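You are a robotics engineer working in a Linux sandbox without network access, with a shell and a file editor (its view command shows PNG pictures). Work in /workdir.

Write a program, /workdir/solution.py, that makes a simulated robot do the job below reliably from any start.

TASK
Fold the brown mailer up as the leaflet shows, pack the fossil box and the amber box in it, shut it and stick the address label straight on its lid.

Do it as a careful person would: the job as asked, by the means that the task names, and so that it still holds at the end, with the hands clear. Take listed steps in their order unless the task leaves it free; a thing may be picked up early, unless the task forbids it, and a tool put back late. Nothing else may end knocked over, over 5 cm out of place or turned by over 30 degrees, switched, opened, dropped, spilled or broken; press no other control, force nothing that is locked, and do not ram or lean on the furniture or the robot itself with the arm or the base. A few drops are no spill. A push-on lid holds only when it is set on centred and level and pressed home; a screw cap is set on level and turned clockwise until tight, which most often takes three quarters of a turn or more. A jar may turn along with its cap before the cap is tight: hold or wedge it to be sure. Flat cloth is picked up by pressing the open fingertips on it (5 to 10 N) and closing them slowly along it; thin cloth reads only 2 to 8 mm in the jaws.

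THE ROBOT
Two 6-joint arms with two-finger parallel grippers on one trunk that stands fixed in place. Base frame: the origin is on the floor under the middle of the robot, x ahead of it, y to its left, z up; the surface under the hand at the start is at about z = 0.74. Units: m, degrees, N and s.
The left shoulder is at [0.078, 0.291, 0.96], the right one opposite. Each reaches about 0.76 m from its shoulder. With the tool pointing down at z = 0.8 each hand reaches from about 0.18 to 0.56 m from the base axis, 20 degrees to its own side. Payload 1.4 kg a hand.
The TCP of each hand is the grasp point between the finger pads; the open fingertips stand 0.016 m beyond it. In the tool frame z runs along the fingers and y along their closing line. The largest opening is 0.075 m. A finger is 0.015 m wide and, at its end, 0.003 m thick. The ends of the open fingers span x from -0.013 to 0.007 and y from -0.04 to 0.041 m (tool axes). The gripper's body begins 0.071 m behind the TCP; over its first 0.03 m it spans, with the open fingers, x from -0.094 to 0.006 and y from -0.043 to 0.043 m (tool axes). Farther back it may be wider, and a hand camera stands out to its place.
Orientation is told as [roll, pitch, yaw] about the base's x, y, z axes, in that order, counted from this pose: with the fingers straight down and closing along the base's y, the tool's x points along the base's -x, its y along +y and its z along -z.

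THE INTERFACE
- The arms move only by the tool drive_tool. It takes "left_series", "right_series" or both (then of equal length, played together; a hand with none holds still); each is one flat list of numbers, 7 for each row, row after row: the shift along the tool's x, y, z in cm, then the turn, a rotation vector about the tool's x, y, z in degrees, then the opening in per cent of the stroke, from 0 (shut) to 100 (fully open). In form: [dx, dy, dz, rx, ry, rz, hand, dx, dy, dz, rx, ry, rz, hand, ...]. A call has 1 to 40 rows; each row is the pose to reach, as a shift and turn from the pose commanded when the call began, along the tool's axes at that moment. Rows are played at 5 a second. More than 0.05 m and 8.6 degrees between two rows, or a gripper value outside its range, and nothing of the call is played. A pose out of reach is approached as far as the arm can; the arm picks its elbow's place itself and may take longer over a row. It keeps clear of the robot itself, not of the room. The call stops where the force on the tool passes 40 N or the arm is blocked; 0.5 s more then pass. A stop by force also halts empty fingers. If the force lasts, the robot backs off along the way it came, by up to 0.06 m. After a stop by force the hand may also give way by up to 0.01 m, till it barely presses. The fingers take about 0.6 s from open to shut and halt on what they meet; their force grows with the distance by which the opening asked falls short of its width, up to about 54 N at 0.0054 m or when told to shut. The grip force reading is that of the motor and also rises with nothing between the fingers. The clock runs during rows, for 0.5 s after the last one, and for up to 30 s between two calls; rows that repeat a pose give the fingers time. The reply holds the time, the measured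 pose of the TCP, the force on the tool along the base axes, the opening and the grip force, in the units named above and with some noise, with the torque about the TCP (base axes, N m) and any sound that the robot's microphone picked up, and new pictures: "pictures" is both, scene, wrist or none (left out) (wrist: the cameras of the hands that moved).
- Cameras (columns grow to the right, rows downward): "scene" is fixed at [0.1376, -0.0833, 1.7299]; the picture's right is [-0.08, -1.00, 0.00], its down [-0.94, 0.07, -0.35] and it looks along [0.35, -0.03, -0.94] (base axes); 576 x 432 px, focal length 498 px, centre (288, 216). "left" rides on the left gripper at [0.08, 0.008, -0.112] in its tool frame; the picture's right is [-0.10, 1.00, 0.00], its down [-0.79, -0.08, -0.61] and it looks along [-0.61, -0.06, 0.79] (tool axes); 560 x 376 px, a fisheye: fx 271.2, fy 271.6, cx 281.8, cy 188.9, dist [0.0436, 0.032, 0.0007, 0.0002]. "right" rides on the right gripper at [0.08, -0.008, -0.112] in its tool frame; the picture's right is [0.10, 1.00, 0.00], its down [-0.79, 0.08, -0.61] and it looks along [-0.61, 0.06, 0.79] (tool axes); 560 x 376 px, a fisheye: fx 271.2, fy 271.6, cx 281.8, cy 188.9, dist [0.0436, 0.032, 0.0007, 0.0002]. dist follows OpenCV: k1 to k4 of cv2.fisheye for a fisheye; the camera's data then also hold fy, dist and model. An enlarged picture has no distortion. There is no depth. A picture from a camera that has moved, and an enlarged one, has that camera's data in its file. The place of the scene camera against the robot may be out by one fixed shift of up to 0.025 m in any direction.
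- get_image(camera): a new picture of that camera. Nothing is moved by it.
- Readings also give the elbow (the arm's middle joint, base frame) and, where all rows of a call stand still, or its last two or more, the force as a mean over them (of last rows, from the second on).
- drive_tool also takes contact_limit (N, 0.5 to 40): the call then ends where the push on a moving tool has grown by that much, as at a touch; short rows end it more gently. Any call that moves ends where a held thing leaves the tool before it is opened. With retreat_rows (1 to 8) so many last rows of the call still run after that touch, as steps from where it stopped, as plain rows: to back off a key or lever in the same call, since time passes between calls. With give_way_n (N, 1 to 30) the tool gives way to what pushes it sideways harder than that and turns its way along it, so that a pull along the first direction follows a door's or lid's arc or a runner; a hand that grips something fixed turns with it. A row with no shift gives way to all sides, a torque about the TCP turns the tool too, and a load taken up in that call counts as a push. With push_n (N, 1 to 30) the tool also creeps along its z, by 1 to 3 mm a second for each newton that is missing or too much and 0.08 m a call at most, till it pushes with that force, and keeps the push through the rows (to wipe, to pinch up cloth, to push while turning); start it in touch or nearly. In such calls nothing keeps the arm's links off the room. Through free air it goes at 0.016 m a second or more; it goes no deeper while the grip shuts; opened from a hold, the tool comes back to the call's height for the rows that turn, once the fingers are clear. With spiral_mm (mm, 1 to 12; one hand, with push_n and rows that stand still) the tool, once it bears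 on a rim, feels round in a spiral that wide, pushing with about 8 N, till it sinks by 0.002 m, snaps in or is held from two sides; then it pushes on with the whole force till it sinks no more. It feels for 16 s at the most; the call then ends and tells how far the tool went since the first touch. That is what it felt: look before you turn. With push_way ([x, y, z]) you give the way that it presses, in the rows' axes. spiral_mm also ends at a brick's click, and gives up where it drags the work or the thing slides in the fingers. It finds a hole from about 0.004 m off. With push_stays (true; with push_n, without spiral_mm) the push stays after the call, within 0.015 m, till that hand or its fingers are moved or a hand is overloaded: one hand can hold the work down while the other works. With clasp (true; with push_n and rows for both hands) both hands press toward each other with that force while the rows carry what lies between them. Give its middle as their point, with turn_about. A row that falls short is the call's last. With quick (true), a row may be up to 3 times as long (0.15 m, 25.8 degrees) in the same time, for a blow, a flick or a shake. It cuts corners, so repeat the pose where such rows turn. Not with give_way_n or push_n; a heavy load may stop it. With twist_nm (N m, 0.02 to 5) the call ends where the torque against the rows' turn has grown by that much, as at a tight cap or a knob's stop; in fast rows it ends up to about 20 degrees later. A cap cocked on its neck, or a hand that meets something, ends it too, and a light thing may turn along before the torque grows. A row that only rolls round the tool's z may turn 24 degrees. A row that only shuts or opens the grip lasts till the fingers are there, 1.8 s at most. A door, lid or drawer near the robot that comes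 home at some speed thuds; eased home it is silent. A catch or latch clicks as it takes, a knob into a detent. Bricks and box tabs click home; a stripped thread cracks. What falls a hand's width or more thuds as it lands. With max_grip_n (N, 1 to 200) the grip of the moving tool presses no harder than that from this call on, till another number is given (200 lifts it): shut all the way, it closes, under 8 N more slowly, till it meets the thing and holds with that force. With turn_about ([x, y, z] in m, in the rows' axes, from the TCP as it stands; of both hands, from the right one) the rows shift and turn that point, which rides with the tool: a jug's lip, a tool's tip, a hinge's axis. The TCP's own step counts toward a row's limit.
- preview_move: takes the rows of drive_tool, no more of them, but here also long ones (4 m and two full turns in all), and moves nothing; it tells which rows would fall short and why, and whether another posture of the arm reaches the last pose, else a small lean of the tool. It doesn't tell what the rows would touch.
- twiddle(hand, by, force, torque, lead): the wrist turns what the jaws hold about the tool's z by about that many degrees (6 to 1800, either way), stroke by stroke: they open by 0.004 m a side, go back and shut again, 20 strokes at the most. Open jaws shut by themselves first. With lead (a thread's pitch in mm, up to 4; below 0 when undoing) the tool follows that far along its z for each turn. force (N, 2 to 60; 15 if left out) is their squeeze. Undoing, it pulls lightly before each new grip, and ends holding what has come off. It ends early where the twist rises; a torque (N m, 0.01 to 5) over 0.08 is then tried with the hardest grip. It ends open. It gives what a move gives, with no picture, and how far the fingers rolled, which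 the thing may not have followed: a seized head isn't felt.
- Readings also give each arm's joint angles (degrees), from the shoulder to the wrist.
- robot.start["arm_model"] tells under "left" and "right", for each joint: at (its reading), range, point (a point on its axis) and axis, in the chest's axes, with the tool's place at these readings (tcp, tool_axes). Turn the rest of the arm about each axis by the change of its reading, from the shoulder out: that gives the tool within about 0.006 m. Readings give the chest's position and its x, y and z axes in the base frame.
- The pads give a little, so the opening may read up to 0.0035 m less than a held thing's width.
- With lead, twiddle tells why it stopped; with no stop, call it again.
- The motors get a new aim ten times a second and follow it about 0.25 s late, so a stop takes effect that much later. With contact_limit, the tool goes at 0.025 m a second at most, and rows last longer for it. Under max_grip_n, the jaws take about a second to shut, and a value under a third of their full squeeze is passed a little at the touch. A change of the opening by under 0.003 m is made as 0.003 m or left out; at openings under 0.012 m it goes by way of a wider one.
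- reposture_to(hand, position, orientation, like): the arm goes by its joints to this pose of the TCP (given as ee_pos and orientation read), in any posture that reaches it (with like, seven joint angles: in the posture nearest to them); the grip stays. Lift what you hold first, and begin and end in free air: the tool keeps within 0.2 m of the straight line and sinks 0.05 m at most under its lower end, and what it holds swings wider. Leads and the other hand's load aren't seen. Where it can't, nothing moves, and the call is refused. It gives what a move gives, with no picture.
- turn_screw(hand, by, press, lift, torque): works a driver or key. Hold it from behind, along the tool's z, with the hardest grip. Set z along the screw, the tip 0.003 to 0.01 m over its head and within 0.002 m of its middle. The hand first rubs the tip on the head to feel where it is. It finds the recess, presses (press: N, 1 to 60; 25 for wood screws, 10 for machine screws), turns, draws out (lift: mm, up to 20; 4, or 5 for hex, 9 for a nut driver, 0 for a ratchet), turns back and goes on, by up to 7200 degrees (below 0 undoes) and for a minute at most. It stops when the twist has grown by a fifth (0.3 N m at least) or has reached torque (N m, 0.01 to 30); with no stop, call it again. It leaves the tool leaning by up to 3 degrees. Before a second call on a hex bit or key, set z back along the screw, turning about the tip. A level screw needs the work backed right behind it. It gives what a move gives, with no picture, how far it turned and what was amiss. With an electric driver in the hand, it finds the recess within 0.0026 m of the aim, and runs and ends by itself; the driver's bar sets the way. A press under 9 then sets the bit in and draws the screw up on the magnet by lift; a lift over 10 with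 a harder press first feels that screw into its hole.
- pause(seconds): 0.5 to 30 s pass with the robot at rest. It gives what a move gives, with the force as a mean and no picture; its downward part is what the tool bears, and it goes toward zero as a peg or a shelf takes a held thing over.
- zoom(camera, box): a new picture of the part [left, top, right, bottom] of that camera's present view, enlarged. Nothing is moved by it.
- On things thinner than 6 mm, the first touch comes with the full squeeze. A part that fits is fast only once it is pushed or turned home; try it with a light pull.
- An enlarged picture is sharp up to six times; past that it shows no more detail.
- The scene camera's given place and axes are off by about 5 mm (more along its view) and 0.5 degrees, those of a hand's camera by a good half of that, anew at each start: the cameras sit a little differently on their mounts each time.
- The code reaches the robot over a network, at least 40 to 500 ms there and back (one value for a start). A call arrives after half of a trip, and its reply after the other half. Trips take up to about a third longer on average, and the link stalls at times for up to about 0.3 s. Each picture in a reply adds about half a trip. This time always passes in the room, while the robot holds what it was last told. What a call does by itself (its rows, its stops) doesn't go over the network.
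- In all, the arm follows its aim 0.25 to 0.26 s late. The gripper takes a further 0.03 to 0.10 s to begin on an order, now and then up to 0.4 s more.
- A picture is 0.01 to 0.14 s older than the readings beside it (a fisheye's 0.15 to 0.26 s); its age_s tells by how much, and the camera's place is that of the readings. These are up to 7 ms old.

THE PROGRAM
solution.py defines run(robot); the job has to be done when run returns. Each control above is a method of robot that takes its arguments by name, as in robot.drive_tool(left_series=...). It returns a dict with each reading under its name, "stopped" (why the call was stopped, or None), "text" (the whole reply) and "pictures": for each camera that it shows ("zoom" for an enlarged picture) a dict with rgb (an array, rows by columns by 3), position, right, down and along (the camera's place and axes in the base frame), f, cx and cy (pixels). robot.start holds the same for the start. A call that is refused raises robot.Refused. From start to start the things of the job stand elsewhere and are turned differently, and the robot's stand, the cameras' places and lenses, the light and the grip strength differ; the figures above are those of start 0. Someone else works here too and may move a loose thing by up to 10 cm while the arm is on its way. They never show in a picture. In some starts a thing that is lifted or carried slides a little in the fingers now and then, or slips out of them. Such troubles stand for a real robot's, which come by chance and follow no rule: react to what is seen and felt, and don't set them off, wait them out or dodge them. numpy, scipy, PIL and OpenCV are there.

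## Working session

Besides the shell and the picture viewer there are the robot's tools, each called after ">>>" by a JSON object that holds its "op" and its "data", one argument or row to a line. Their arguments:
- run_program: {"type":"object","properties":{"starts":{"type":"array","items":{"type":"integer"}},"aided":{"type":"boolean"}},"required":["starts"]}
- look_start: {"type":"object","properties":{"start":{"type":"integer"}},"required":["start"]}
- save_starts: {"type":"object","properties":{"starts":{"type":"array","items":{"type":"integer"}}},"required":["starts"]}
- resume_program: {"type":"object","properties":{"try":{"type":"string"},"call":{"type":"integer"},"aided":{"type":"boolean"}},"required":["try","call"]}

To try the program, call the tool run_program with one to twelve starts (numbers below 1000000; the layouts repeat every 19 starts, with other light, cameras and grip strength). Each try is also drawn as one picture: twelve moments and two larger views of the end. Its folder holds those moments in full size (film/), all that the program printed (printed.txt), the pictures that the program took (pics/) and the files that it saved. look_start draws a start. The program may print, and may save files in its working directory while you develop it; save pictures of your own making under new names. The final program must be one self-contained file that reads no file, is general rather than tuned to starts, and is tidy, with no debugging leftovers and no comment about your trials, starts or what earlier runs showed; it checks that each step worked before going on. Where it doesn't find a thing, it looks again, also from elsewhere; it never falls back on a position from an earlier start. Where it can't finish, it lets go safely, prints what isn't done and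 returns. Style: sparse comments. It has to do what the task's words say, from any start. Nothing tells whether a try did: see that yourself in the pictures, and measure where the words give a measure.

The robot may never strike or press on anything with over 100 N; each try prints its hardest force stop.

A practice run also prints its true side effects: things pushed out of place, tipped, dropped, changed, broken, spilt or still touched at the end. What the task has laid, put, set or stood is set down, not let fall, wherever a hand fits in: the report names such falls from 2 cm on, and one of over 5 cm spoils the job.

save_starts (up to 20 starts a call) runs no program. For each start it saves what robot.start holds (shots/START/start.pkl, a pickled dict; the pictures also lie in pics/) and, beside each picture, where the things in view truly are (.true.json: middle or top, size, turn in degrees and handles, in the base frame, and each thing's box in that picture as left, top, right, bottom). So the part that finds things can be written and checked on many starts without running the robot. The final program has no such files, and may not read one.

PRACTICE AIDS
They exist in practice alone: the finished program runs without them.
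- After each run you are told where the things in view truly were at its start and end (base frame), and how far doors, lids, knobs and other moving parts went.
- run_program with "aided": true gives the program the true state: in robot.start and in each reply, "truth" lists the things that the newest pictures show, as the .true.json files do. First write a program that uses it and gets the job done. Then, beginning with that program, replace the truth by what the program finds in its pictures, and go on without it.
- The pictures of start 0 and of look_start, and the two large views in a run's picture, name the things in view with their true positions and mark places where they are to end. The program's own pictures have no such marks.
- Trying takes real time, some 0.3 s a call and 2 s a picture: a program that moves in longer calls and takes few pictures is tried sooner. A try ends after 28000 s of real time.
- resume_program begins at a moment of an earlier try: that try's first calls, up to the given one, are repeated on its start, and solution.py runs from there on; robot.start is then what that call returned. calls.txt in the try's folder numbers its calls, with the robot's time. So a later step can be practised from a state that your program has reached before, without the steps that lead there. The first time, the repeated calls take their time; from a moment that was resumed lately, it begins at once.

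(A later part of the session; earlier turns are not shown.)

```bash
cd /workdir && cat job.py
```

```text
class Unfinished(Exception):
    """A part of the job could not be done."""
def table(*rows):
    T=np.array(rows,float);return lambda a:[np.interp(a,T[:,0],c) for c in T.T[1:]]
def sight(b,h,thing=None):
    if not(b.look(h,thing) or b.look(h,thing)):raise Trouble(f'the {thing or "mailer"} is not where it was')
def find_mailer(b):
    cam=b.picture('scene');score,x,y,yaw=spot_mailer(cam,b.scene(),b.ang,b.x[:2])
    if norm([x,y,2*yaw]-b.x[:3]*[1,1,2/rad(1)])>18 and score>.4:b.assume(0,[x,y,rad(yaw)],[5,5,.05])
    b.doubt(5);return b.survey()
def beside(h): return(GRID[...,0]>200)&(GRID[...,0]<720)&(abs(GRID[...,1]-h*215)<325)
def find(b,thing):
    """Looks for a thing with the scene camera, with the arms out of its way."""
    b.aside()
    for _ in range(3):
        score,x,y,yaw=spot_thing(b.picture('scene'),b.scene(),thing,beside(RIGHT if thing==LABEL else LEFT));b.expect_thing(x,y,rad(yaw),FOOT[thing])
        if score>.3 and b.survey(thing)>.4:return True
def holds_box(b): return b.A[LEFT].goal.g==0 and b.A[LEFT].w>38
def recover(b):
    """Takes the hands that hold nothing away and finds the mailer again."""
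    for h in HAND:
        if h not in b.holding:
            w=b.now(h).slack()
            with suppress(Trouble):b.move(h,[w,w if holds_box(b) else w.but(g=max(w.g,25))],hold=2)
            with suppress(Trouble):b.aside(h)
    b.doubt(4)
    if not(b.holding and b.survey()):b.holding.clear();b.aside();find_mailer(b)
def attempt(b,what,step,done=lambda:True,tries=3):
    """Does a step until its check holds."""
    for _ in range(tries):
        try:
            step()
            if done():return
        except Trouble as trouble:print(f'{what}: {trouble}');recover(b)
    raise Unfinished(what)
def look_round(b):
    b.aside();b.x[:3]=370,0,0;cam=b.picture('scene');_,x,y,yaw=spot_mailer(cam,b.scene(),b.ang,b.x[:2]);b.assume(0,[x,y,rad(yaw)],[25,25,.1])
    if not b.survey():raise Trouble('the mailer is not to be seen')
    stand=inv(b.M)@frame(Rz(np.clip(yaw,-10,10)),[np.clip(x,340,400),np.clip(y,-70,70),TABLE])
    for k,(p,o) in enumerate((((0,140,110),(-40,5,0)),((60,150,70),(-10,15,-20)))):
        views={h:W(h,p,o,75).moved(stand) for h in HAND};b.go({h:w if k else b.arc(h,w) for h,w in views.items()},free=.5)
        for h in HAND:
            if not k:b.check_mount(h)
            sight(b,h)
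    C=b.scene();spot=lambda found:frame(Rz(found[3]),[*found[1:3],TABLE]);one,two=(np.array(spot_thing(cam,C,n,beside(LEFT))[1:3]) for n in(FOSSIL,AMBER))
    tray=spot([0,*(one+two)/2,np.degrees(np.arctan2(*(one-two)[::-1]))]);feeder=spot(spot_thing(cam,C,LABEL,beside(RIGHT)));board=spot(spot_board(cam,C))@frame(Ry(15))
    b.obstacles=[block(tray,(-105,105),(-55,55),(-50,22)),block(feeder,(-14,105),(-60,60),(-50,75)),block(feeder,(-38,0),(-50,50),(70,78)),block(board,(0,200),(-210,210),(-50,330))];b.edge=spot_edge(cam,C)
def slide(b,goal,press=6):
    """Drags the mailer by a fingertip of each hand."""
    shift=lambda t:inv(b.M)@frame(Rv(UP*(b.x[2]+(goal[2]-b.x[2])*t)),[*(b.x[:2]+(goal[:2]-b.x[:2])*t),TABLE])
    spots=[((X,120),(yaw,pitch,roll)) for X in(-20,0,25) for yaw,pitch,roll in((-90,12,0),(-90,20,-12),(-60,25,0),(-45,40,0))]
    level=LID*('lid' in b.fixed)
    if level:spots=[((0,60),(0,pitch,-30)) for pitch in(0,25)]
    elif b.ang['back']<5:spots+=[((85,60),(-90,25,-12))]
    elif b.ang['back']>40:spots=[spot for spot in spots if spot[0][0]<0 and not spot[1][2]]
    worth=lambda h,p,o:ease(b,h,[W(h,[*p,level+z],o).moved(shift(t)) for z in(0,60) for t in(0,1)],b.obstacles)
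    grips={h:max(spots,key=lambda spot:worth(h,*spot)) for h in HAND};at=lambda h,z,F=0:W(h,[*grips[h][0],level+z],grips[h][1],F=(0,0,-F))
    b.go({h:b.arc(h,[at(h,110).but([-20,h*50,0]),at(h,50)]) for h in HAND})
    for h in HAND:sight(b,h)
    b.go({h:at(h,14) for h in HAND},free=1);b.go({h:at(h,2,press) for h in HAND},step=4);drag=.55*press
    for _ in range(4):
        local={h:b.tip(h) for h in HAND};paths={}
        for h in HAND:
            way=[at(h,2,press).but(p=[*local[h][:2],level+2]).moved(shift(t)) for t in np.linspace(0,1,5)];speed=np.gradient([w.p for w in way],axis=0)
            paths[h]=[w.but(F=w.F+drag*v/max(norm(v),2)) for w,v in zip(way,speed)]
        b.go(paths,step=12);drag=min(drag+.6,.8*press);one,two=(app(b.M,b.tip(h)) for h in HAND);heading=lambda v:np.arctan2(*-v[:2]*[1,-1])
        b.x[2]=heading(one-two)-heading(local[LEFT]-local[RIGHT]);b.x[:2]=((one+two)/2-Rv(UP*b.x[2])@(local[LEFT]+local[RIGHT])/2)[:2];b.doubt(7)
        seen=[b.look(h) for h in HAND]
        if not all(seen) or norm((goal-b.x[:3])*[1,1,120])<7 or max(norm((b.tip(h)-at(h,2).p)*[1,1.3,0]) for h in HAND)>28:break
    here={h:at(h,2).but(p=b.tip(h)) for h in HAND};b.go({h:[w.but(F=-UP*3),w.but(UP*15)] for h,w in here.items()});b.aside();b.doubt(3);find_mailer(b)
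def carry(b,h,goal):
    """Drags the mailer by its pinched front wall."""
    w=b.now(h);light=w.but(F=-UP*2);b.move(h,light);b.x[:3]=goal;b.move(h,light,step=12);b.move(h,w,hold=3);b.doubt(7);b.survey();b.look(h)
def comfort_here(b,steps): return comfort(b,steps,b.x[None,:3])[0]
def settle(b,steps,later=(),enough=20):
    """Brings the mailer to where the hands can do these steps."""
    for _ in range(4):
        if comfort_here(b,steps)>enough and(not later or comfort_here(b,later)>5):return
        standing='front' in b.fixed and 'lid' not in b.fixed
        if standing and not b.holding:take_front(b,max(HAND,key=lambda h:comfort_here(b,do(take_front,h))))
        goal=best_place(b,steps,later)[1];later=();enough=min(enough,14)
        if norm((goal-b.x[:3])*[1,1,120])<10:return
        if standing:carry(b,*b.holding,goal)
        else:slide(b,goal)
def make_room(b,steps,later=()): attempt(b,'moving the mailer',lambda:settle(b,steps,later))
def work(b,what,step,h,done=lambda:True,tries=3): attempt(b,what,lambda:(settle(b,do(step,h),enough=3),step(b,h)),done,tries)
def press_down(b,h,where,p,o,F,g,pull=(0,0),aside=0):
    if b.holding.get(h)==where:return
    at=lambda z,F=(0,0,0):W(h,[*p[:2],p[2]+z],o,g,0,F)
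    b.swing(h,[at(110).but([-50*aside,h*70*aside,0]),at(40)]);sight(b,h);b.move(h,at(17));b.move(h,at(2),step=6);b.move(h,at(0,[*pull,-F]));b.holding[h]=where
def lift_off(b,h,z):
    w=b.now(h).slack();b.move(h,[w.but(UP*4),w.but(UP*z)]);b.holding.pop(h,None)
class Flap:
    """A free edge of a panel, lifted to bend a crease of yield moment M; the creases in give bend along elastically."""
    def __init__(s,b,h,panel,point,normal,hinge,M,yaw,give={},held='base'):
        vars(s).update(b=b,h=h,panel=next(iter(named(LEFT,**{panel:0}))),p=np.array([*point,CARD/2]),n=np.array([*normal,0.]),hinge=hinge,M=M,yaw=yaw,give=give,held=held)
        s.way=-np.sign(s.n@Rz(yaw)[:,1]);s.g=30;s.off=np.zeros(3);s.flat=unit(s.n);s.before={k:b.angle(h,k) for k in give};s.note()
    def note(s): s.rest=max(s.b.angle(s.h,s.hinge),0);s.most=max(14,s.rest/.45+10)
    def measure(s,rest):
        s.b.expect(8,s.h,**{s.hinge:rest});s.b.look(s.h);s.b.survey();s.note()
    def load(s,a): return np.clip((a-s.rest)/(s.most-s.rest),0,1)
    def frame(s,a,more=0):
        T=fold(named(LEFT,**{s.hinge:a+more},**{k:s.before[k]+v*s.load(a) for k,v in s.give.items()}));return inv(T[s.held])@T[s.panel]
    def edge(s,a): return app(s.frame(a),s.p)+s.off
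    def lever(s,a,inset=0): return app(s.frame(a,1)-s.frame(a),s.p-inset*s.n)/rad(1)
    def finger(s,p,lean,pitch,F=(0,0,0)): return W(s.h,p,(s.yaw,pitch,s.way*lean),s.g,-s.way,np.array(F))
    def at(s,a,lean,pitch,inset=0,N=0,load=1):
        T=s.frame(a);F=-N*T[:3,:3]@s.n;v=s.lever(a,inset);F=F+T[:3,2]*(s.M*s.load(a)-F@v)/(T[:3,2]@v)
        return s.finger(app(T,s.p-inset*s.n)+s.off,lean,pitch,F*load+.2*N*UP)
    def flick(s,N,top,pitch,lean=8):
        """Catches the edge of a flat panel on a finger's pad and lifts it until it stays up a little."""
        b,h=s.b,s.h;e=s.p*[1,1,0];p=e+s.n*9;w=lambda p,F=(0,0,0):s.finger(p,lean,pitch,F)
        b.swing(h,[w(p+UP*90-s.n*30),w(p+UP*35)]);sight(b,h);b.move(h,w(p+UP*12),step=4,free=1);b.move(h,w(p-UP*2),step=3)
        b.move(h,[w(e-UP*2,-s.n*2),w(e-UP*2,-s.n*2-UP*3),w(e-UP*2,-s.n*N-UP*2)],step=2);s.off=(b.tip(h)*[1,h,1]-s.p)*[1,1,0]
        b.move(h,[s.at(0,lean,pitch,0,N).but(UP*2)]+[s.at(a,lean,pitch,0,N) for a in(7,14,top)],step=24)
        s.most,s.rest=top,.43*(top-10);back=s.rest+.2*(top-s.rest)
        b.move(h,[s.at(back,lean,pitch,0,2),s.at(back,lean,pitch,-14,0,0)],step=14);s.off*=0;s.measure(s.rest*.7)
    def loosen(s,height,*how):
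        for _ in range(4):
            if s.edge(s.rest)[2]>height:return
            s.flick(*how)
        raise Trouble('the edge does not come up')
    def lifting(s,a,N,tilt,depth):
        lean,pitch=tilt(a)[:2];v=s.lever(a);shut=s.g==0
        up=rad(np.clip(lean-18*shut+14,0,90-np.degrees(np.arctan2(-v@s.flat,v[2]))));d=UP*np.sin(up)-s.flat*np.cos(up)
        return s.finger(s.edge(a)-UP*depth-s.flat*(depth*np.tan(rad(lean))-shut*(3+.3*depth)),lean,pitch,d*max(N,s.M*s.load(a)/(d@v)))
    def under(s,N,tilt,top,depth=14,step=7):
        """Gets a finger under the raised edge and lifts it to the angle top."""
        b,h,a0=s.b,s.h,s.rest;beside=lambda z:s.finger(s.edge(s.rest)+s.flat*12+UP*z,*tilt(s.rest)[:2])
        if norm(b.now(h).p-beside(30).p)>70:b.swing(h,beside(70));sight(b,h)
        b.move(h,beside(28));sight(b,h);s.note();a0=s.rest;first=min(depth,s.edge(a0)[2]-7)
        b.move(h,beside(6),step=6,free=1);b.move(h,beside(-first),step=6);b.move(h,[s.lifting(a0,N*.6,tilt,first),s.lifting(a0,N,tilt,first)],step=4)
        b.move(h,[s.lifting(a0+(top-a0)*t,N,tilt,first+(depth-first)*t) for t in(.08,.2,.4,.6,.8,1)],step=step)
    def let_down(s,tilt,top,keep):
        s.most,s.rest=top,max(s.rest,keep*(top-10));s.b.move(s.h,[s.lifting(a,.3,tilt,14) for a in np.linspace(top,s.rest,4)[1:]],step=14)
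        s.b.move(s.h,s.b.now(s.h).slack().but(s.n*[16,16*s.h,0]))
def wing(b,h,hinge,yaw,give,held='base'): return Flap(b,h,'wing',(200.5,98.4),(.947,.321),hinge,320,yaw,give,held)
def crease_back(b,h):
    press_down(b,-h,'base',(0,-5,3),(-90,30,0),15,30,(3,-1));f=wing(b,h,'back',-64,dict(lid=13,wing=10));tilt=table((0,18,15),(50,15,35))
    f.loosen(12,4,32,12);f.under(1.5,tilt,58,step=14);f.let_down(tilt,58,.45);f.measure(f.rest)
def crease_front(b,h):
    """Holds the front wall down and lifts all the rest by a wing."""
    press_down(b,-h,'front wall',(-65,15,3),(-90,14,0),15,0,(2,-1));f=wing(b,h,'front',-80,dict(back=25,lid=7,wing=5),'front');tilt=table((0,12,20),(14,22,30),(42,12,30))
    def held(front,back,g=0):
        T=fold({'front':front,'back':back,'lid':6});p=app(inv(T['front'])@T['wingL'],f.p-18*f.n);x,_,z=p+[54,0,0]
        return W(h,p,(-90,30,front+back-84),g,0,np.array([-z,0,x])*320/(x*x+z*z))
    f.under(1,tilt,f.most,18,14);start=f.most,f.before['back']+25;b.move(h,held(*start,6),step=8);b.move(h,held(*start),hold=3);b.check_pinch(h)
    b.move(h,[held(30,41),held(43,36)],step=10);b.wait(8);b.move(h,held(38,36).on(h).but(g=30),step=10);f.let_down(tilt,43,.5);lift_off(b,-h,60)
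    b.expect(5,front=15,back=b.ang['back']);b.expect(8,h,wing=5);b.look(-h);b.look(h);b.survey()
def hold_side(b,h): press_down(b,h,'side',(-15,186,3),(0,0,0),22,30)
def raise_back(b,h):
    hold_side(b,-h);f=wing(b,h,'back',-85,dict(lid=13,wing=10));f.g=0
    tilt=table((20,18,25,14),(55,18,43,14),(85,15,45,14),(100,15,45,42),(135,0,40,42));f.under(1.5,tilt,max(65,f.rest+8),step=14);f.give=dict(lid=9,wing=5);extra=0
    for angles in((80,88),(100,112),(124,134)):
        path=[f.at(a,*tilt(a)) for a in angles];b.move(h,[w.but(F=w.F+extra) for w in path],step=10);extra=.7*(b.force(h)-path[-1].F)*[1,1,0]
    b.wait(25);f.most,f.rest=135,77
    b.move(h,[f.at(a,*tilt(a)) for a in np.linspace(135,f.rest,5)[1:]]+[f.at(f.rest-12,*tilt(f.rest)[:2],inset) for inset in(14,-25)],step=14)
    b.move(h,b.now(h).but([0,h*80,0]));b.expect(20,back=75);b.expect(8,h,wing=b.angle(h,'wing'));b.aside(h);b.survey()
def press_back(b,h):
    hold_side(b,-h);tilt=table((60,-36,-50),(75,-24,-46),(100,-10,-40),(125,0,-25),(145,-5,-12))
    def at(a,F=0,off=0,down=0):
        T=fold({'back':a})['back'];return W(h,app(T,[101,66,-6-off]),(0,*tilt(a)),F=T[:3,2]*F-UP*down)
    way_in=lambda w:[w.but([-30,h*130,110]),w.but([12,h*90,70]),w.but([6,h*30,22]),w]
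    b.swing(h,way_in(at(b.ang['back'],0,9))[:2]);sight(b,h);a0=b.ang['back'];b.move(h,way_in(at(a0,0,9))[2:],step=15,free=1)
    b.move(h,[at(a,7*(a-a0)/(135-a0)) for a in np.linspace(a0,133,7)],step=9);b.expect(5,back=138)
    for k in range(7):
        b.expect(5,back=max(138,b.ang['back']));b.expect(8,earBL=-8,earBR=-8);b.survey()
        if b.ang['back']>142.5:break
        b.move(h,at(138+k,7+k*.6,0,2+k*1.2),step=5,hold=5)
    b.wait(30);b.move(h,[at(a,7*(a-86)/54) for a in np.linspace(140,86,5)],step=12);b.move(h,way_in(at(81,0,9))[::-1],step=20)
    b.expect(8,back=86);b.expect(7,earBL=-9,earBR=-9);b.aside();b.survey()
def raise_front(b,h):
    press_down(b,-h,'floor',(-3,50,3),(-90,38,0),20,42,(-3,0),1);f=Flap(b,h,'front',(-112.6,56),(-1,0),'front',320,-90)
    f.under(2,table((15,25,25),(55,22,35),(86,0,35)),86,18);grip=lambda z,pitch,g,F:W(h,(-54,58,z),(-90,pitch,0),g,0,F)
    b.move(h,[grip(40,36,6,(5.5,0,0)),grip(9,36,6,(5.5,0,-3))],step=8);b.move(h,grip(9,36,0,(0,0,-3)),hold=3);b.check_pinch(h)
    w=b.now(-h).slack();b.move(-h,[w.but(UP*5),w.but([0,-h*60,70]),w.but([0,-h*140,110])]);b.aside(-h)
    b.move(h,grip(3,30,0,(0,0,-20)),hold=10);b.holding[h]='front';b.fix(front=90);b.doubt(4);b.survey()
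def take_front(b,h):
    if b.holding.get(h)=='front':return
    at=lambda z,g,F=0:W(h,(-55,47+(z-36)*.4,z),(-90,35,0),g,0,(0,0,-F))
    b.swing(h,[at(130,44).but([-20,0,0]),at(85,44)]);sight(b,h);b.move(h,at(36,44),step=12,free=1);b.move(h,at(36,0),hold=3);b.check_pinch(h)
    b.move(h,at(36,0,15),hold=3);b.holding[h]='front';b.doubt(4);b.survey()
def let_go(b,h):
    if h not in b.holding:return
    w=b.now(h).slack();b.move(h,[w,w.but([-6,0,3],g=36)],hold=2);b.move(h,w.but([-6,h*30,70],g=36),step=12);b.aside(h)
def turn_ear(b,h,ear,wall,tilt,r,height,top,M=100):
    """Sweeps an ear or a wing round past its place and lets it spring back; wall gives its carrier's angle meanwhile."""
    parent,_,pivot,outline=PANELS[ear+'L'];X=np.sign(outline[0][0])*(54+height)
    def at(a,load=1,off=0):
        T=fold({**b.ang,parent:wall(a),ear+'L':a})[ear+'L'];return W(h,app(T,[X,pivot+r-min(a,60)/6,-3-off]),tilt(a),F=T[:3,2]*M*load/r)
    first=lambda:at(b.angle(h,ear),0,14);b.swing(h,[first().but([0,h*25,150]),first().but([0,h*25,60])],step=20);sight(b,h);a0=b.angle(h,ear)
    b.move(h,[first().but([0,h*25,30]),first()],step=20);b.move(h,[at(a0,0)]+[at(a) for a in np.linspace(max(14,a0+10),top,8)],step=7);b.insist(h);b.wait(8);rest=.6*(top-10)
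    b.move(h,[at(a,load) for a,load in zip(np.linspace(top,rest,4)[1:],(.6,.3,0))]+[at(rest,0,10)],step=12)
    w=b.now(h);b.move(h,[w.but([-10,h*25,40]),w.but([-25,h*50,100])]);b.expect(30,h,**{ear:rest})
    if parent not in b.fixed:b.expect(8,**{parent:wall(top)})
    b.look(h);b.expect(5,h,**{ear:b.angle(h,ear)});b.aside(h);b.survey()
def back_ear(b,h):
    free='back' not in b.fixed;wall=lambda a:np.interp(a,(0,14,60,125),(b.ang['back'],88,84,75) if free else(89,89,88,84))
    turn_ear(b,h,'earB',wall,table((0,15,12,-45),(45,15,15,-45),(90,0,42,-40),(150,-10,46,-27)),39,22,150 if free else 145)
def front_ear(b,h): turn_ear(b,h,'earF',lambda a:88,lambda a:(-90,38,0),38,28,126)
def nudge_back(b,h):
    at=lambda X,Y=106,Z=104,F=0:W(h,(X,Y,Z),(0,22,-35),F=(-F,0,0));X=86+120/np.tan(rad(b.ang['back']))
    b.swing(h,[at(0,200,120),at(X,175,110),at(X)]);b.move(h,at(57,F=1),step=10);b.move(h,at(90),step=10);b.move(h,[at(95,175,110),at(0,200,120)])
    b.expect(8,back=84);b.aside(h);b.survey()
def U(a): return np.array([0,np.cos(rad(a)),np.sin(rad(a))])
SIDE=np.array([-5,85.6,1.4]);SIDE_PITCH=27
def lift_side(b,h):
    f=Flap(b,h,'inner',(-5,207.2),(0,1),'top',80,5,dict(outer=10,inner=13));f.loosen(10,3,45,8);f.yaw=0;f.under(1,table((15,25,10),(57,10,SIDE_PITCH)),57,18)
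    held=lambda outer,psi,M,g=0,r=38:W(h,SIDE+59.1*U(outer)+6.8*U(psi-8)+r*U(psi),(0,SIDE_PITCH,psi-90),g,0,U(outer+90)*M/59)
    b.move(h,held(10,80,70,6),step=8);b.move(h,held(10,80,70),hold=3);b.check_pinch(h)
    b.move(h,[held(16,82,190),held(35,90,190),held(55,97,200),held(70,101,210),held(80,104,230)],step=8);b.wait(3)
    b.move(h,[held(60,85,100),held(40,65,0),held(40,65,0,24),held(40,65,0,24,85)],step=12);b.move(h,b.now(h).but(U(-25)*[1,45*h,45]))
    b.expect(10,h,outer=40,top=20);b.expect(3,h,inner=1);b.look(h);b.survey()
def roll_side(b,h):
    """Stands the outer wall up and turns the inner wall over it with the open fingers."""
    a0=b.angle(h,'outer');p0=b.angle(h,'top')+b.angle(h,'inner')
    def spot(outer,phi,r,off=0):
        top=min(phi-min(8,(phi-p0)/4),95);corner=SIDE+59.1*U(outer);return corner,corner+6.8*U(outer+top)+(r-6.8)*U(outer+phi)+(2.5+off)*U(outer+phi-90)
    def push(outer,phi,r,off=0):
        corner,p=spot(outer,phi,r,off);F=np.linalg.solve([np.cross([1,0,0],p-c)[1:] for c in(SIDE,corner)],[200*(outer-a0)/(90-a0),80*min(1,(phi-p0)/28)])
        return W(h,p,(0,SIDE_PITCH,-42),44,-1,[0,*F])
    def turn(phi,r,F):
        back=np.array([SIDE[0],87.2,35]);d=spot(90,phi,r)[1]-back;return W(h,back,(0,SIDE_PITCH,-np.degrees(np.arctan2(d[2],-d[1]))),norm(d),1,[0,*F])
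    b.move(h,[push(a0,p0,70,25),push(a0,p0,22,14)],step=15,free=1)
    b.move(h,[push(a0,p0,22),push((a0+90)/2,p0+11,23),push(89,52,25),push(90,68,26),push(90,82,28)],step=7)
    b.move(h,[turn(95,28,(-3,-2.7)),turn(115,29,(-4,-3)),turn(135,30,(-4.5,-3)),turn(155,32,(-4.5,-3))],step=7)
    if norm(b.tip(h)-b.now(h).p)>16:raise Trouble('the inner wall does not turn in')
def lock_side(b,h):
    """Pinches both walls and pushes the inner one down until its tabs click into the floor."""
    at=lambda z,g,F=(0,0,0),Y=82.2,roll=0:W(h,(SIDE[0],Y,z),(0,SIDE_PITCH,roll),g,0,F);b.clicks=0
    b.move(h,[at(30,24,(0,-3,-6),76,4),at(12,28,(0,-3,-11),74,4),at(12,28,(0,-3,0),74,4)],step=4);b.move(h,at(14,0,(0,0,0),82,4),hold=6)
    b.move(h,at(14,0),max_grip_n=11,hold=3);b.move(h,at(12,0,(7,0,-26)),hold=10);b.move(h,at(7,0,(4,0,-20)),max_grip_n=200,hold=3)
    w=at(9,0);b.move(h,[w,w.but(UP*3,g=26)],hold=2);b.move(h,w.but([-25,0,75],g=26),step=12);b.aside(h)
def close_side(b,h): lift_side(b,h);roll_side(b,h);lock_side(b,h)
def side_steps(h): return [partial(step,h=h) for step in(back_ear,front_ear,close_side)]
def fold_side(b,h):
    name=HAND[h];make_room(b,side_steps(h))
    work(b,f'folding in the {name} back ear',back_ear,h,lambda:b.angle(h,'earB')>(72 if 'back' in b.fixed else 78))
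    if b.ang['back']<82:work(b,'standing the back wall up',nudge_back,h,lambda:b.ang['back']>80)
    work(b,f'folding in the {name} front ear',front_ear,h,lambda:b.angle(h,'earF')>68)
    work(b,f'rolling the {name} side wall',close_side,h,lambda:b.clicks>0,1)
    b.fix(h,outer=89.6,top=82,inner=98,earF=90,earB=90,front=89.5,back=89);b.doubt(4);b.survey()
def box_grip(p,g=0,F=0,roll=0): return W(LEFT,p,(0,30,roll),g,0,(0,0,-F))
def in_mailer(b,thing): return(abs((inv(b.M)@b.place(thing))[:2,3])<(50,75)).all()
def take_box(b,thing):
    pick=lambda z,g,turn,roll:box_grip((-6,0,z),g,0,roll).moved(inv(b.M)@b.place(thing)@frame(Rz(turn)));width=SIZE[thing][1]
    how=max(product((0,180),(0,-10,10,-20,20)),key=lambda how:min(ease(b,LEFT,[pick(z,72,*how) for z in(7,80)]),24)-abs(how[1])/2)
    b.swing(LEFT,pick(80,72,*how));sight(b,LEFT,thing);b.move(LEFT,pick(40,72,*how),free=1);sight(b,LEFT,thing)
    b.move(LEFT,pick(7,72,*how),step=12);b.move(LEFT,pick(7,0,*how),hold=4,max_grip_n=14);b.check_pinch(LEFT,width-6,width+4)
    b.move(LEFT,pick(25,0,*how),step=12);b.check_pinch(LEFT,width-6,width+4)
def put_box(b,width=50,Y=-28):
    held=partial(b.check_pinch,LEFT,width-6,width+4);at=lambda X,z,*grip:box_grip((X,Y,z),*grip)
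    b.swing(LEFT,box_grip((-45,190,100)));held();b.move(LEFT,at(-20,90),free=1);held();sight(b,LEFT)
    b.move(LEFT,[at(-5,55),at(-3,14)],step=12);held();b.move(LEFT,at(-3,9,0,2),step=4,hold=2);b.move(LEFT,at(-3,9,width+5,1),hold=3,max_grip_n=200)
    b.move(LEFT,[box_grip(p,width+5) for p in((-5,Y*.85,40),(-25,Y*.7,90),(-45,190,110))],step=15)
def pack(b,thing,Y):
    def step():
        if not holds_box(b):
            if not find(b,thing):raise Trouble(f'the {thing} is not to be seen')
            if in_mailer(b,thing):return
            take_box(b,thing)
        put_box(b,SIZE[thing][1],Y)
    attempt(b,f'packing the {thing}',step,lambda:not find(b,thing) or in_mailer(b,thing),5)
def fold_wing(b,h):
    take_front(b,-h);lid=table((0,0),(14,10),(60,8),(90,2),(160,-4))
    turn_ear(b,h,'wing',lambda a:lid(a)[0],table((0,15,12,-45),(45,15,15,-45),(90,0,42,-40),(160,-10,56,-27)),40,121,160,80)
def bend_tuck(b,h,top=76,lean=42):
    take_front(b,-h);upright=fold({'back':90})['tuck']
    def at(a,g=0,out=0,M=0):
        w=W(h,app(upright,[244+out*np.cos(rad(lean)),48+out*np.sin(rad(lean)),CARD/2]),(-90,lean,0),g)
        return w.moved(fold({**b.ang,'tuck':a})['tuck']@inv(upright)).but(F=(M/103,0,0))
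    a0=b.ang['tuck'];b.swing(h,[at(a0,44,70).but([-40,h*70,0]),at(a0,44,50)]);sight(b,h);b.move(h,at(a0,44),step=12,free=1);b.move(h,at(a0),hold=3);b.check_pinch(h)
    b.move(h,[at(a,M=170) for a in np.linspace(max(a0,14),top,4)]);b.wait(6);rest=.6*(top-10)
    b.move(h,[at(rest),at(rest,30),at(rest,30,50)],step=15);b.expect(12,tuck=rest);b.expect(3,lid=0);b.look(h);b.aside(h);b.survey()
def shut(b,h,Y=24,r=31):
    """Takes the corner of lid and tuck flap between the fingers, leads the flap in, and presses the lid down."""
    def spots(lid,tuck):
        T=fold({**b.ang,'lid':lid,'tuck':tuck});return app(T['tuck'],[216+r,Y,0]),app(T['lid'],[216-r,Y,0])
    def hand(p,tilt,g,side,F):
        w=W(h,p,(-90,25,0),g,side,F);R=Ry(-tilt)@w.R;return w.but(-2.5*R[:,2],R=R)
    def grip(lid):
        front,rear=spots(lid,118);d=rear-front;return hand((front+rear)/2,np.degrees(np.arctan2(d[2],d[0])),norm(d),0,(0,0,-3.5))
    press=lambda lid,tuck,tilt,g,F=(0,0,0),up=0:hand(spots(lid,tuck)[0]+UP*up,tilt,g,-1,F)
    home=lambda lid,tilt,g,F:hand(spots(lid,90)[1],tilt,g,1,(0,0,-F))
    a0=b.ang['tuck'];b.swing(h,[press(0,a0,0,66,up=35).but([-30,h*130,0]),press(0,a0,0,66,up=35)]);b.look(h);b.move(h,press(0,a0,0,66,up=10),step=15,free=1)
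    b.move(h,[press(0,a0,0,66),press(8,(a0+76)/2,0,66,(0,0,-2.8)),press(10,76,-5,64,(.5,0,-5.3)),press(10,100,-15,56,(1,0,-5.5))],step=7)
    b.move(h,grip(12),step=7,hold=3);b.move(h,[grip(a) for a in(25,38,50,58,66)],step=7)
    b.move(h,[home(67,14,44,4.5),home(70,8,60,4.5),home(80,4,64,5),home(90,0,66,6)],step=7);b.move(h,home(90,0,66,14),hold=5)
    b.expect(10,lid=88);b.expect(3,tuck=88);b.aside(h);b.doubt(6);b.survey()
def slope(a): return np.array([-np.cos(rad(a)),0,np.sin(rad(a))])
LID=61;ADDRESS=frame(p=(3,-20,LID));BAR=np.array([-12.5,0,0]);BITE=14
def label_grip(O,tilt): return lambda p,g=0:P(p,Ry(tilt)@np.c_[[0,1,0],UP,[1,0,0]],g,-1).moved(O)
def pinch_path(O,tilt):
    w=label_grip(O,tilt);at=lambda a:BAR+25*slope(a)-BITE*slope(tilt)
    peel=[w(BAR+[du,0,dz]+(25-BITE)*slope(tilt)) for du,dz in((1,12),(8,32),(16,56),(5,95))]
    return [w(at(0)+[-16,0,55],60),w(at(0)+[-16,0,-1],60)]+[w(at(tilt*k),60*(1-k)) for k in(0,.5,1)]+peel
def take_label(b):
    """Gets a finger under the label's free end, pinches it and peels it off."""
    if not find(b,LABEL):raise Trouble('the label is not to be seen')
    path=lambda tilt:pinch_path(inv(b.M)@b.place(LABEL),tilt);tilt=max(range(30,76,9),key=lambda t:ease(b,RIGHT,path(t),b.obstacles[1:2])-t*.4);b.swing(RIGHT,path(tilt)[0],free=1)
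    for k in(1,2):sight(b,RIGHT,LABEL);b.move(RIGHT,path(tilt)[k],step=7,free=1)
    b.look(RIGHT,LABEL);b.move(RIGHT,path(tilt)[3:5],step=4,hold=3);b.move(RIGHT,path(tilt)[5:],step=10)
def hold_lid(b): press_down(b,LEFT,'lid',(32,68,LID),(0,0,-42),12,0)
def lay_label(b,tilt=48):
    """Lays the label down from its far end, and draws the finger out from under it."""
    hold_lid(b);grip=label_grip(ADDRESS,tilt);at=lambda far,middle,z=0:grip([37.5,0,z]+25*slope(tilt*far)+25*slope(tilt*middle)+(25-BITE)*slope(tilt))
    b.swing(RIGHT,at(1,1,60),free=1);b.look(RIGHT);b.move(RIGHT,at(1,1,12),step=8,free=1);b.look(RIGHT);b.move(RIGHT,[at(1,1),at(.5,.67),at(0,.33),at(0,0)],step=4)
    w=at(0,0).but(g=14);b.move(RIGHT,w,hold=2);b.move(RIGHT,[w.but([-12,0,-3]),w.but([-28,0,0],F=(-3,0,0)),w.but([-40,0,25],F=(-3,0,0))],step=4);b.aside(RIGHT);b.aside(LEFT)
def label_on_lid(b):
    find_mailer(b);O=b.M@ADDRESS;b.expect_thing(*O[:2,3],b.x[2],O[2,3]);return b.survey(LABEL)>.4
def smooth_label(b):
    at=lambda u,z,F=0:W(RIGHT,(u,0,z),(0,20,0),40,0,(0,0,-F)).moved(ADDRESS);b.swing(RIGHT,at(25,50));sight(b,RIGHT)
    for u in(25,0,-25):b.move(RIGHT,[at(u,20),at(u,8)]);b.move(RIGHT,[at(u,0),at(u,0,5)],step=5,hold=2);lift_off(b,RIGHT,20)
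    b.aside()
def do(step,*hands): return [partial(step,h=h) for h in hands]
def crease_steps(h): return do(crease_back,h)+do(crease_front,h)
def raise_steps(h): return do(raise_back,h)+do(press_back,h)
def handier(b,steps,later=lambda h:(),bias=0): return max(HAND,key=lambda h:best_place(b,steps(h),steps(h)+list(later(h)))[0]+bias*h)
def survey_table(b): attempt(b,'finding the mailer',lambda:look_round(b))
def crease_walls(b):
    h=handier(b,crease_steps,raise_steps);make_room(b,crease_steps(h),crease_steps(h)+raise_steps(h))
    work(b,'creasing the back wall',crease_back,h,lambda:b.ang['back']>14)
    work(b,'creasing the front wall',crease_front,h,lambda:b.ang['front']>11,4);b.aside()
def stand_back(b):
    h=handier(b,raise_steps);make_room(b,raise_steps(h))
    work(b,'raising the back wall',raise_back,h,lambda:b.ang['back']>58)
    work(b,'setting the back wall',press_back,h,lambda:b.ang['back']>72)
def stand_front(b):
    both=lambda h:do(raise_front,h)+side_steps(-h);h=handier(b,lambda h:do(raise_front,h),both);make_room(b,do(raise_front,h),both(h))
    work(b,'raising the front wall',raise_front,h)
def first_side(b): fold_side(b,-next(iter(b.holding)))
def second_side(b):
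    h,=b.holding;let_go(b,h);work(b,'holding the front wall',take_front,-h);fold_side(b,h)
def pack_boxes(b):
    make_room(b,[partial(put_box,Y=Y) for Y in(-28,31)])
    for h in HAND:let_go(b,h)
    b.doubt(4);b.survey();pack(b,FOSSIL,-28);fell_left=in_mailer(b,FOSSIL) and(inv(b.M)@b.place(FOSSIL))[1,3]>0;pack(b,AMBER,-35 if fell_left else 31);find_mailer(b)
def fold_lid(b):
    for h in(RIGHT,LEFT):
        let_go(b,h);work(b,'holding the front wall',take_front,-h);make_room(b,do(fold_wing,h))
        work(b,f'folding the {HAND[h]} wing',fold_wing,h,lambda:b.angle(h,'wing')>78)
    make_room(b,do(bend_tuck,LEFT)+do(shut,LEFT)+[lambda b:(b.holding.clear(),lay_label(b))])
    work(b,'bending the tuck flap',bend_tuck,LEFT,lambda:b.ang['tuck']>25)
def shut_lid(b):
    let_go(b,RIGHT);b.doubt(4);b.survey();attempt(b,'shutting the lid',lambda:shut(b,LEFT),lambda:b.ang['lid']>86,1);b.fix(lid=91,tuck=88,wingL=92,wingR=92)
def label_lid(b):
    attempt(b,'sticking the label on',lambda:(settle(b,[lay_label],enough=8),take_label(b),lay_label(b)),lambda:label_on_lid(b),2)
    attempt(b,'pressing the label down',lambda:smooth_label(b))
STAGES=[survey_table,crease_walls,stand_back,stand_front,first_side,second_side,pack_boxes,fold_lid,shut_lid,label_lid]
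def run(robot):
    b=Rig(robot)
    try:
        for stage in STAGES:stage(b)
    except(Unfinished,Trouble) as reason:
        print(f'Not done: {reason}, and what comes after it.');b.holding.clear()
        with suppress(Trouble):recover(b)
```

```bash
cd /workdir && cat dev.py mk.py sum.sh lg.sh ed.py; ls runs | tail -30; ls tmp | head -100
```

```text
# development harness (not part of the final program)
import pickle,base64,traceback,sys,time
np.set_printoptions(precision=1,suppress=True,linewidth=200)
TRUE_NAMES={'front wall':'front','back wall':'back','lid':'lid','tuck flap':'tuck',**{f'{a} {b}':c+a[0].upper() for a in('left','right') for b,c in(('front ear','earF'),('back ear','earB'),('lid wing','wing'),('outer wall','outer'),('wall top','top'),('inner wall','inner'))}}
class Dev:log=open('log.txt','w');now={};pics=();n=0;clock=0;until=None;split=False;ck=None
def LOG(*a):print(*a,file=Dev.log,flush=True)
class Counted:
    def __init__(s,r): s.r_=r;s.start=r.start;s.Refused=r.Refused
    def __getattr__(s,k):
        def f(**a):
            if Dev.n>=Dev.stop:Dev.stop=9999;raise KeyError('stop')
            try:out=getattr(s.r_,k)(**a)
            except s.Refused as e:LOG('   REFUSED',str(e)[:200]);raise
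            Dev.n+=1;Dev.clock=out.get('clock',Dev.clock);t=out.get('truth')
            if t and out.get('pictures'):Dev.now={x['name']:x for x in(t['things'] if isinstance(t,dict) else t)}
            ex=[l for l in out['text'].split('\n') if k=='drive_tool' and not l.startswith(('left_','right_','clock','chest','left joints','right joints','truth','stops so far'))]
            if ex:LOG('   TEXT',str(ex)[:230])
            return out
        return f
def truths():return {TRUE_NAMES[k[13:]]:x['now'] for k,x in Dev.now.items() if k[13:] in TRUE_NAMES and 'now' in x}
def caller():
    f=sys._getframe(2);o=[]
    while f and len(o)<2:
        n=f.f_code.co_name
        if n not in('go','move','swing','go','<lambda>','sight','look','survey','attempt','_attempt','<dictcomp>'):o.append(n)
        f=f.f_back
    return '<'.join(o)
def angles(b,all=True):
    t=truths();return ' '.join(f"{k}={a:.0f}"+(f'({t[k]:.0f})' if k in t else '') for k,a in b.ang.items() if max(abs(a),abs(t.get(k,0)))>3 and(k not in b.fixed or abs(a-t.get(k,a))>3))
_go,_fit,_fm,_ft,_attempt,_best=Rig.go,Rig.fit,fit_mailer,fit_thing,attempt,best_place
def go(s,paths,**k):
    who=caller();pic=any(re.search(p,who) for p in Dev.pics) and not who.startswith('aside')
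    if pic and Dev.split and len(paths)==1 and len(listed(*paths.values()))>3 and not sys._getframe(1).f_code.co_name=='swing':
        for w in listed(*paths.values()):go(s,{h:w for h in paths},**k)
        return
    _go(s,paths,**k,**({'pictures':'both'} if pic else{}))
    for h in paths if not who.startswith('aside') else():
        w=s.now(h);LOG('  ',Dev.n,who,HAND[h][0],w.p.round(),'err',s.tip(h)-w.p,'F',s.force(h),'w',round(s.A[h].w,1),*([f'{k}={v:.0f}' for k,v in truths().items() if abs(v)>3 and k not in s.fixed] if pic else[]))
def dumped(f):
    def g(cam,C0,y0,S,*name):
        out=f(cam,C0,y0,S,*name);Dev.hits=out[2:];pickle.dump((cam.raw,C0,y0,S,out[0],name[0] if name else truths()),open(f'fit_{Dev.n:03d}.pkl','wb'));return out
    return g
def fit(s,cam,C,J,loose,thing):
    h=LEFT if J[:,9:39].any() else RIGHT if J[:,39:69].any() else 0;old=s.tip(h) if h else 0;share=_fit(s,cam,C,J,loose,thing);m=Dev.now.get(thing or 'brown mailer');k=THING if thing else 0
    est=np.r_[s.x[k:k+2],np.degrees(s.x[k+2])];err=m and est-[*np.array(m['centre'][:2])*1000,m['yaw']+90]
    LOG(' L',Dev.n,HAND.get(h,'scene'),'FAILED'*(not share),'%d/%.2f'%Dev.hits,thing or '',est.round(),'err',err if m else '-',*(['tip',s.tip(h)-old] if h else[]),'' if thing else angles(s));return share
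def attempt(b,what,step,done=lambda:True,tries=3):
    def loud():
        save(b)
        try:step()
        except Trouble as t:LOG('* TROUBLE',Dev.n,what,':',t,[f.name for f in traceback.extract_tb(t.__traceback__)][1:-1]);raise
    def said():
        ok=done();LOG('*',Dev.n,what,'ok' if ok else 'NOT OK',np.r_[b.x[:2],np.degrees(b.x[2])].round(),angles(b));return ok
    return _attempt(b,what,loud,said,tries)
def best_place(b,steps,later=()):
    t=time.time();w,p=_best(b,steps,later);LOG(' plan',getattr(steps[0],'func',steps[0]).__name__,getattr(steps[0],'keywords',''),b.x[:3]*[1,1,57.3],round(w),(p*[1,1,57.3]).round(),comfort(b,steps,np.array([b.x[:3],p])),round(time.time()-t,1));return w,p
Rig.go,Rig.fit,fit_mailer,fit_thing=go,fit,dumped(_fm),dumped(_ft)
def save(b):
    d={n:v for n,v in vars(b).items() if n not in('r','A','eye')};d['A']={h:{n:vars(v) if n in('goal','K') else v for n,v in vars(a).items()} for h,a in b.A.items()}
    d['eye']={n:v for n,v in vars(b.eye).items() if n not in('rgb','feat','raw')};d['at']=Dev.clock,Dev.n;pickle.dump(d,open(f'at_{Dev.n}.pkl','wb'))
def rest(b,first=0,until=None):
    for k in range(first,until or len(STAGES)):save(b);LOG('* STAGE',k,'call',Dev.n,'t',Dev.clock,STAGES[k].__name__);STAGES[k](b)
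    save(b)
def restore(robot,d):
    mk=lambda c,v:(lambda o:(vars(o).update(v),o)[1])(c.__new__(c));b=mk(Rig,d);b.r=robot;b.eye=mk(Cam,d['eye']);b.eye.rgb=np.zeros((432,576,3));b.A={h:mk(Arm,v) for h,v in d['A'].items()}
    for h,k in ARM.items():a=b.A[h];a.K=mk(Kin,a.K);a.goal=mk(P,a.goal);a.x=b.x[k:k+30]
    return b
def run(robot):
    robot=Counted(robot)
    try:
        clock,ck,code=min(Dev.jobs,key=lambda j:abs(j[0]-robot.start['clock']))
        if ck:b=restore(robot,pickle.loads(base64.b64decode(ck)));Dev.clock,Dev.n=b.at
        else:b=Rig(robot)
        exec(code,{**globals(),'b':b});save(b);LOG('* ALL DONE',Dev.n,Dev.clock)
    except Exception as e:LOG('* END',Dev.n,repr(e)[:200],[(f.name,f.lineno) for f in traceback.extract_tb(e.__traceback__)][-4:])
    robot.get_image(camera='scene');LOG('* truth',' '.join(f'{k}={v:.0f}' for k,v in truths().items() if abs(v)>3))
# mk.py [-p regex] [-s] [-x extra.py] [-n stopcall] 'code' | 'RUN:call:code' ...
import sys,base64,pickle,re
a=sys.argv[1:];pics=[];split=0;extra='';stop=9999;jobs=[]
while a:
    x=a.pop(0)
    if x=='-p':pics.append(a.pop(0))
    elif x=='-s':split=1
    elif x=='-n':stop=int(a.pop(0))
    elif x=='-x':extra=open(a.pop(0)).read()
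    elif re.match(r'\d+_\w+:\d+:',x):
        d,n,code=x.split(':',2);d=d.replace('_','_start') if re.fullmatch(r'\d+_\d+',d) else d;raw=open(f'runs/{d}/at_{n}.pkl','rb').read()
        jobs.append((pickle.loads(raw)['at'][0],base64.b64encode(raw).decode(),code));print(d,n)
    else:jobs.append((0,None,x))
open('solution.py','w').write(''.join(open(f).read() for f in('vis.py','core.py','job.py','dev.py'))+extra+f'\nDev.pics={pics};Dev.split={split};Dev.stop={stop};Dev.jobs={jobs}\n')
compile(open('solution.py').read(),'s','exec')
# sum.sh N [regex]: short summary of the last N runs
for d in $(ls -d runs/* | tail -${1:-1}); do echo "== $d"; grep -E "^\*|TEXT|REFUSED|FAILED${2:+|$2}" $d/log.txt | grep -Ev "click, click|STAGE|(moving|finding) the mailer ok|holding the front wall ok${V:+|$V}" | sed -E 's/the commanded pose is now the measured one//;s/\(the readings are from after the stop\)//;s/  +/ /g;s/\. / /g;s/\.\]/]/g' | cut -c1-${W:-170}; done
# lg.sh RUN FROM TO
awk -v a=$2 -v b=$3 '{n=($1=="L"||$1=="*")?$2:$1} n+0==n{k=n} k>=a&&k<=b' runs/$1/log.txt | cut -c1-${4:-170} | sed 's/  */ /g;s/\. / /g;s/\.\]/]/g'
def edit(f,*pairs):
    s=open('/workdir/'+f).read()
    for a,b in pairs:
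        if isinstance(a,tuple):i=s.index(a[0]);s=s[:i]+b+s[s.index(a[1],i+1):];continue
        assert s.count(a)==1,(s.count(a),a)
        s=s.replace(a,b)
    open('/workdir/'+f,'w').write(s)
076_start15
077_start0
077_start13
077_start15
077_start4
077_start7
077_start9
078_start9
079_start13
079_start4
079_start9
080_start0
080_start1
080_start12
080_start16
080_start3
080_start4
080_start6
080_start9
081_start15
082_start0
082_start1
082_start10
082_start14
082_start16
082_start17
082_start3
082_start4
082_start6
082_start9
L.py
MT.pkl
a.png
body.pkl
cal1.pkl
cal1.py
cal2.py
cal3.py
chroma.py
core_old.py
d.py
draw.py
e1.txt
e2.txt
ears.pkl
ears.py
ev.py
exp_old.py
feas.py
feas2.py
fing.py
fing2.py
fing3.py
fric.py
k.py
lay.py
log.txt
m0.png
m1.png
m2.png
m3.png
mosaic.npy
off.py
ov.py
pairs.pkl
pb.py
rec.py
rect.py
rect2.py
rf.py
run.py
run_a.py
sc.py
sp.py
t1.py
t2.py
t3.py
t4.py
t5.py
t6.py
t7.py
t8.out
t8.py
t8a.out
t8b.out
t9.py
tab.py
top.py
ve.py
vf.py
vis_old.py
vt.py
x1.py
z1.png
z2.png
```

```bash
cd /workdir && bash lg.sh 082_start0 440 480 220; ls runs/082_start0 runs/082_start0/film; nproc
```

```text
 L 440 left 50/0.68 [441 62 -9] err [-0.7 4.1 0.6] tip [0.5 3.2 1.5] wingL=89 wingR=94(96)
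 L 442 scene 141/0.61 [442 62 -10] err [-0.2 3.7 0.5] wingL=89 wingR=94(96)
* 442 folding the left wing ok [442 62 -10] wingL=89 wingR=94(96)
 plan bend_tuck {'h': 1} [441.8 61.7 -9.5] 25 [426 60 30] [-30 36] 0.2
 444 carry<settle r [-57 -46 36] err [2.3 3.1 2.1] F [-0.2 -0.5 -1.9] w 2.6
 445 carry<settle r [-57 -46 36] err [-3.7 2.5 2.2] F [ 0.7 -0.2 -3 ] w 2.6
 447 carry<settle r [-57 -46 36] err [-2.8 2.7 2.9] F [ 0.6 -0.2 -16.2] w 2.6
 L 448 scene 225/0.68 [423 57 30] err [1.7 4.9 0.5] wingL=89 wingR=95(96)
 L 449 right 187/0.46 [420 55 29] err [-0.8 3.3 0.4] tip [ 2.3 -1.4 -1.2] wingL=89 wingR=96(96)
* 449 moving the mailer ok [420 55 29] wingL=89 wingR=96(96)
 450 bend_tuck<loud l [ 58 81 229] err [ 3.5 -2.2 3.7] F [-0.4 0 -0.7] w 42.9
 L 451 left 75/0.45 [420 55 29] err [-0.6 2.8 0.3] tip [4.6 2.6 1.9] wingL=89(86) wingR=96(96)
 452 bend_tuck<loud l [ 59 48 191] err [-1.6 2.7 -5.2] F [-0.1 0.3 1.3] w 42.9
 453 bend_tuck<loud l [ 59 48 191] err [-1.3 2.7 -5.1] F [-0.1 0.3 1.3] w 2.2
 454 bend_tuck<loud l [ 31 48 171] err [1.5 2.4 1.4] F [ 2 -0.9 -0.5] w 2.2
 456 bend_tuck<loud l [ 18 81 215] err [-0.9 0.2 -0.1] F [ 0.6 -0.5 -0.5] w 30.1
 L 457 left 179/0.52 [421 54 29] err [-0.4 2.1 0.3] tip [-0.6 1.2 -0.4] tuck=38(38) wingL=89(86) wingR=96(96)
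 L 459 scene 239/0.67 [421 54 29] err [0 2.3 0.4] tuck=36 wingL=89 wingR=97(96)
* 459 bending the tuck flap ok [421 54 29] tuck=36 wingL=89 wingR=97(96)
* STAGE 8 call 459 t 1228.9 shut_lid
 461 let_go<shut_lid r [-56 -44 39] err [ 1.2 -0.2 -2 ] F [-0.4 -0.2 0.9] w 36.2
 462 let_go<shut_lid r [-56 -74 106] err [-1.5 0.3 -1.2] F [ 0.1 -0.1 0.4] w 36.2
 L 464 scene 225/0.51 [423 55 30] err [2.1 2.8 0.7] tuck=36 wingL=89 wingR=97
 465 shut<loud l [ 40 25 227] err [ 0 -0.5 4.4] F [ 0 -0.3 -1.4] w 65.9
 L 466 left 100/0.56 [423 55 30] err [2.1 2.6 0.6] tip [ 0.8 0.9 -0.7] tuck=36(38) wingL=89(86) wingR=97(96)
 467 shut<loud l [ 40 25 202] err [-2.3 0.3 -1.8] F [0.3 0.2 0.6] w 65.9
 468 shut<loud l [ 10 25 156] err [-1.9 2 9.5] F [ 0.7 -1.4 -9 ] w 56.6
 469 shut<loud l [ 27 25 139] err [-11.6 2.5 14 ] F [ 1.2 -1.5 -8.3] w 34.6
 470 shut<loud l [-25 25 84] err [ -7.4 6.5 -11 ] F [ 0.3 0.4 -0.6] w 34.2
 471 shut<loud l [-17 25 65] err [0.7 8.6 3.4] F [ 0.7 -2.6 -10.2] w 66.6
 472 shut<loud l [-17 25 65] err [0.7 8.4 3.3] F [ 0.8 -2.6 -18.2] w 66.6
 L 475 scene 195/0.45 [433 62 28] err [-2.9 0.9 0.1] lid=57 tuck=88 wingL=89 wingR=97
* 475 shutting the lid NOT OK [433 62 28] lid=57 tuck=88 wingL=89 wingR=97
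* END 475 Unfinished('shutting the lid') [('rest', 969), ('shut_lid', 896), ('attempt', 961), ('attempt', 586)]
* truth 
runs/082_start0:
at_0.pkl
at_109.pkl
at_11.pkl
at_131.pkl
at_144.pkl
at_159.pkl
at_183.pkl
at_195.pkl
at_201.pkl
at_212.pkl
at_263.pkl
at_267.pkl
at_274.pkl
at_281.pkl
at_293.pkl
at_305.pkl
at_347.pkl
at_358.pkl
at_381.pkl
at_402.pkl
at_408.pkl
at_41.pkl
at_424.pkl
at_431.pkl
at_442.pkl
at_449.pkl
at_459.pkl
at_464.pkl
at_74.pkl
at_97.pkl
calls.txt
film
film.png
fit_003.pkl
fit_006.pkl
fit_008.pkl
fit_010.pkl
fit_011.pkl
fit_013.pkl
fit_014.pkl
fit_018.pkl
fit_019.pkl
fit_023.pkl
fit_025.pkl
fit_026.pkl
fit_030.pkl
fit_031.pkl
fit_033.pkl
fit_034.pkl
fit_036.pkl
fit_037.pkl
fit_041.pkl
fit_043.pkl
fit_048.pkl
fit_054.pkl
fit_055.pkl
fit_057.pkl
fit_063.pkl
fit_064.pkl
fit_066.pkl
fit_073.pkl
fit_074.pkl
fit_076.pkl
fit_081.pkl
fit_094.pkl
fit_095.pkl
fit_096.pkl
fit_099.pkl
fit_100.pkl
fit_104.pkl
fit_105.pkl
fit_109.pkl
fit_111.pkl
fit_117.pkl
fit_119.pkl
fit_131.pkl
fit_133.pkl
fit_136.pkl
fit_138.pkl
fit_144.pkl
fit_146.pkl
fit_147.pkl
fit_151.pkl
fit_152.pkl
fit_154.pkl
fit_155.pkl
fit_159.pkl
fit_161.pkl
fit_168.pkl
fit_170.pkl
fit_183.pkl
fit_186.pkl
fit_193.pkl
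fit_195.pkl
fit_201.pkl
fit_203.pkl
fit_210.pkl
fit_212.pkl
fit_214.pkl
fit_220.pkl
fit_221.pkl
fit_223.pkl
fit_229.pkl
fit_230.pkl
fit_232.pkl
fit_243.pkl
fit_244.pkl
fit_263.pkl
fit_269.pkl
fit_274.pkl
fit_280.pkl
fit_281.pkl
fit_284.pkl
fit_291.pkl
fit_293.pkl
fit_296.pkl
fit_303.pkl
fit_305.pkl
fit_307.pkl
fit_313.pkl
fit_314.pkl
fit_316.pkl
fit_327.pkl
fit_328.pkl
fit_347.pkl
fit_352.pkl
fit_353.pkl
fit_358.pkl
fit_360.pkl
fit_362.pkl
fit_364.pkl
fit_370.pkl
fit_377.pkl
fit_379.pkl
fit_381.pkl
fit_383.pkl
fit_385.pkl
fit_387.pkl
fit_393.pkl
fit_400.pkl
fit_402.pkl
fit_404.pkl
fit_408.pkl
fit_411.pkl
fit_418.pkl
fit_420.pkl
fit_426.pkl
fit_431.pkl
fit_433.pkl
fit_440.pkl
fit_442.pkl
fit_448.pkl
fit_449.pkl
fit_451.pkl
fit_457.pkl
fit_459.pkl
fit_464.pkl
fit_466.pkl
fit_475.pkl
log.txt
pics
printed.txt
solution.py

runs/082_start0/film:
00_0s.png
01_53s.png
02_89s.png
03_151s.png
04_249s.png
05_426s.png
06_574s.png
07_796s.png
08_961s.png
09_1008s.png
10_1112s.png
11_1279s.png
2
```

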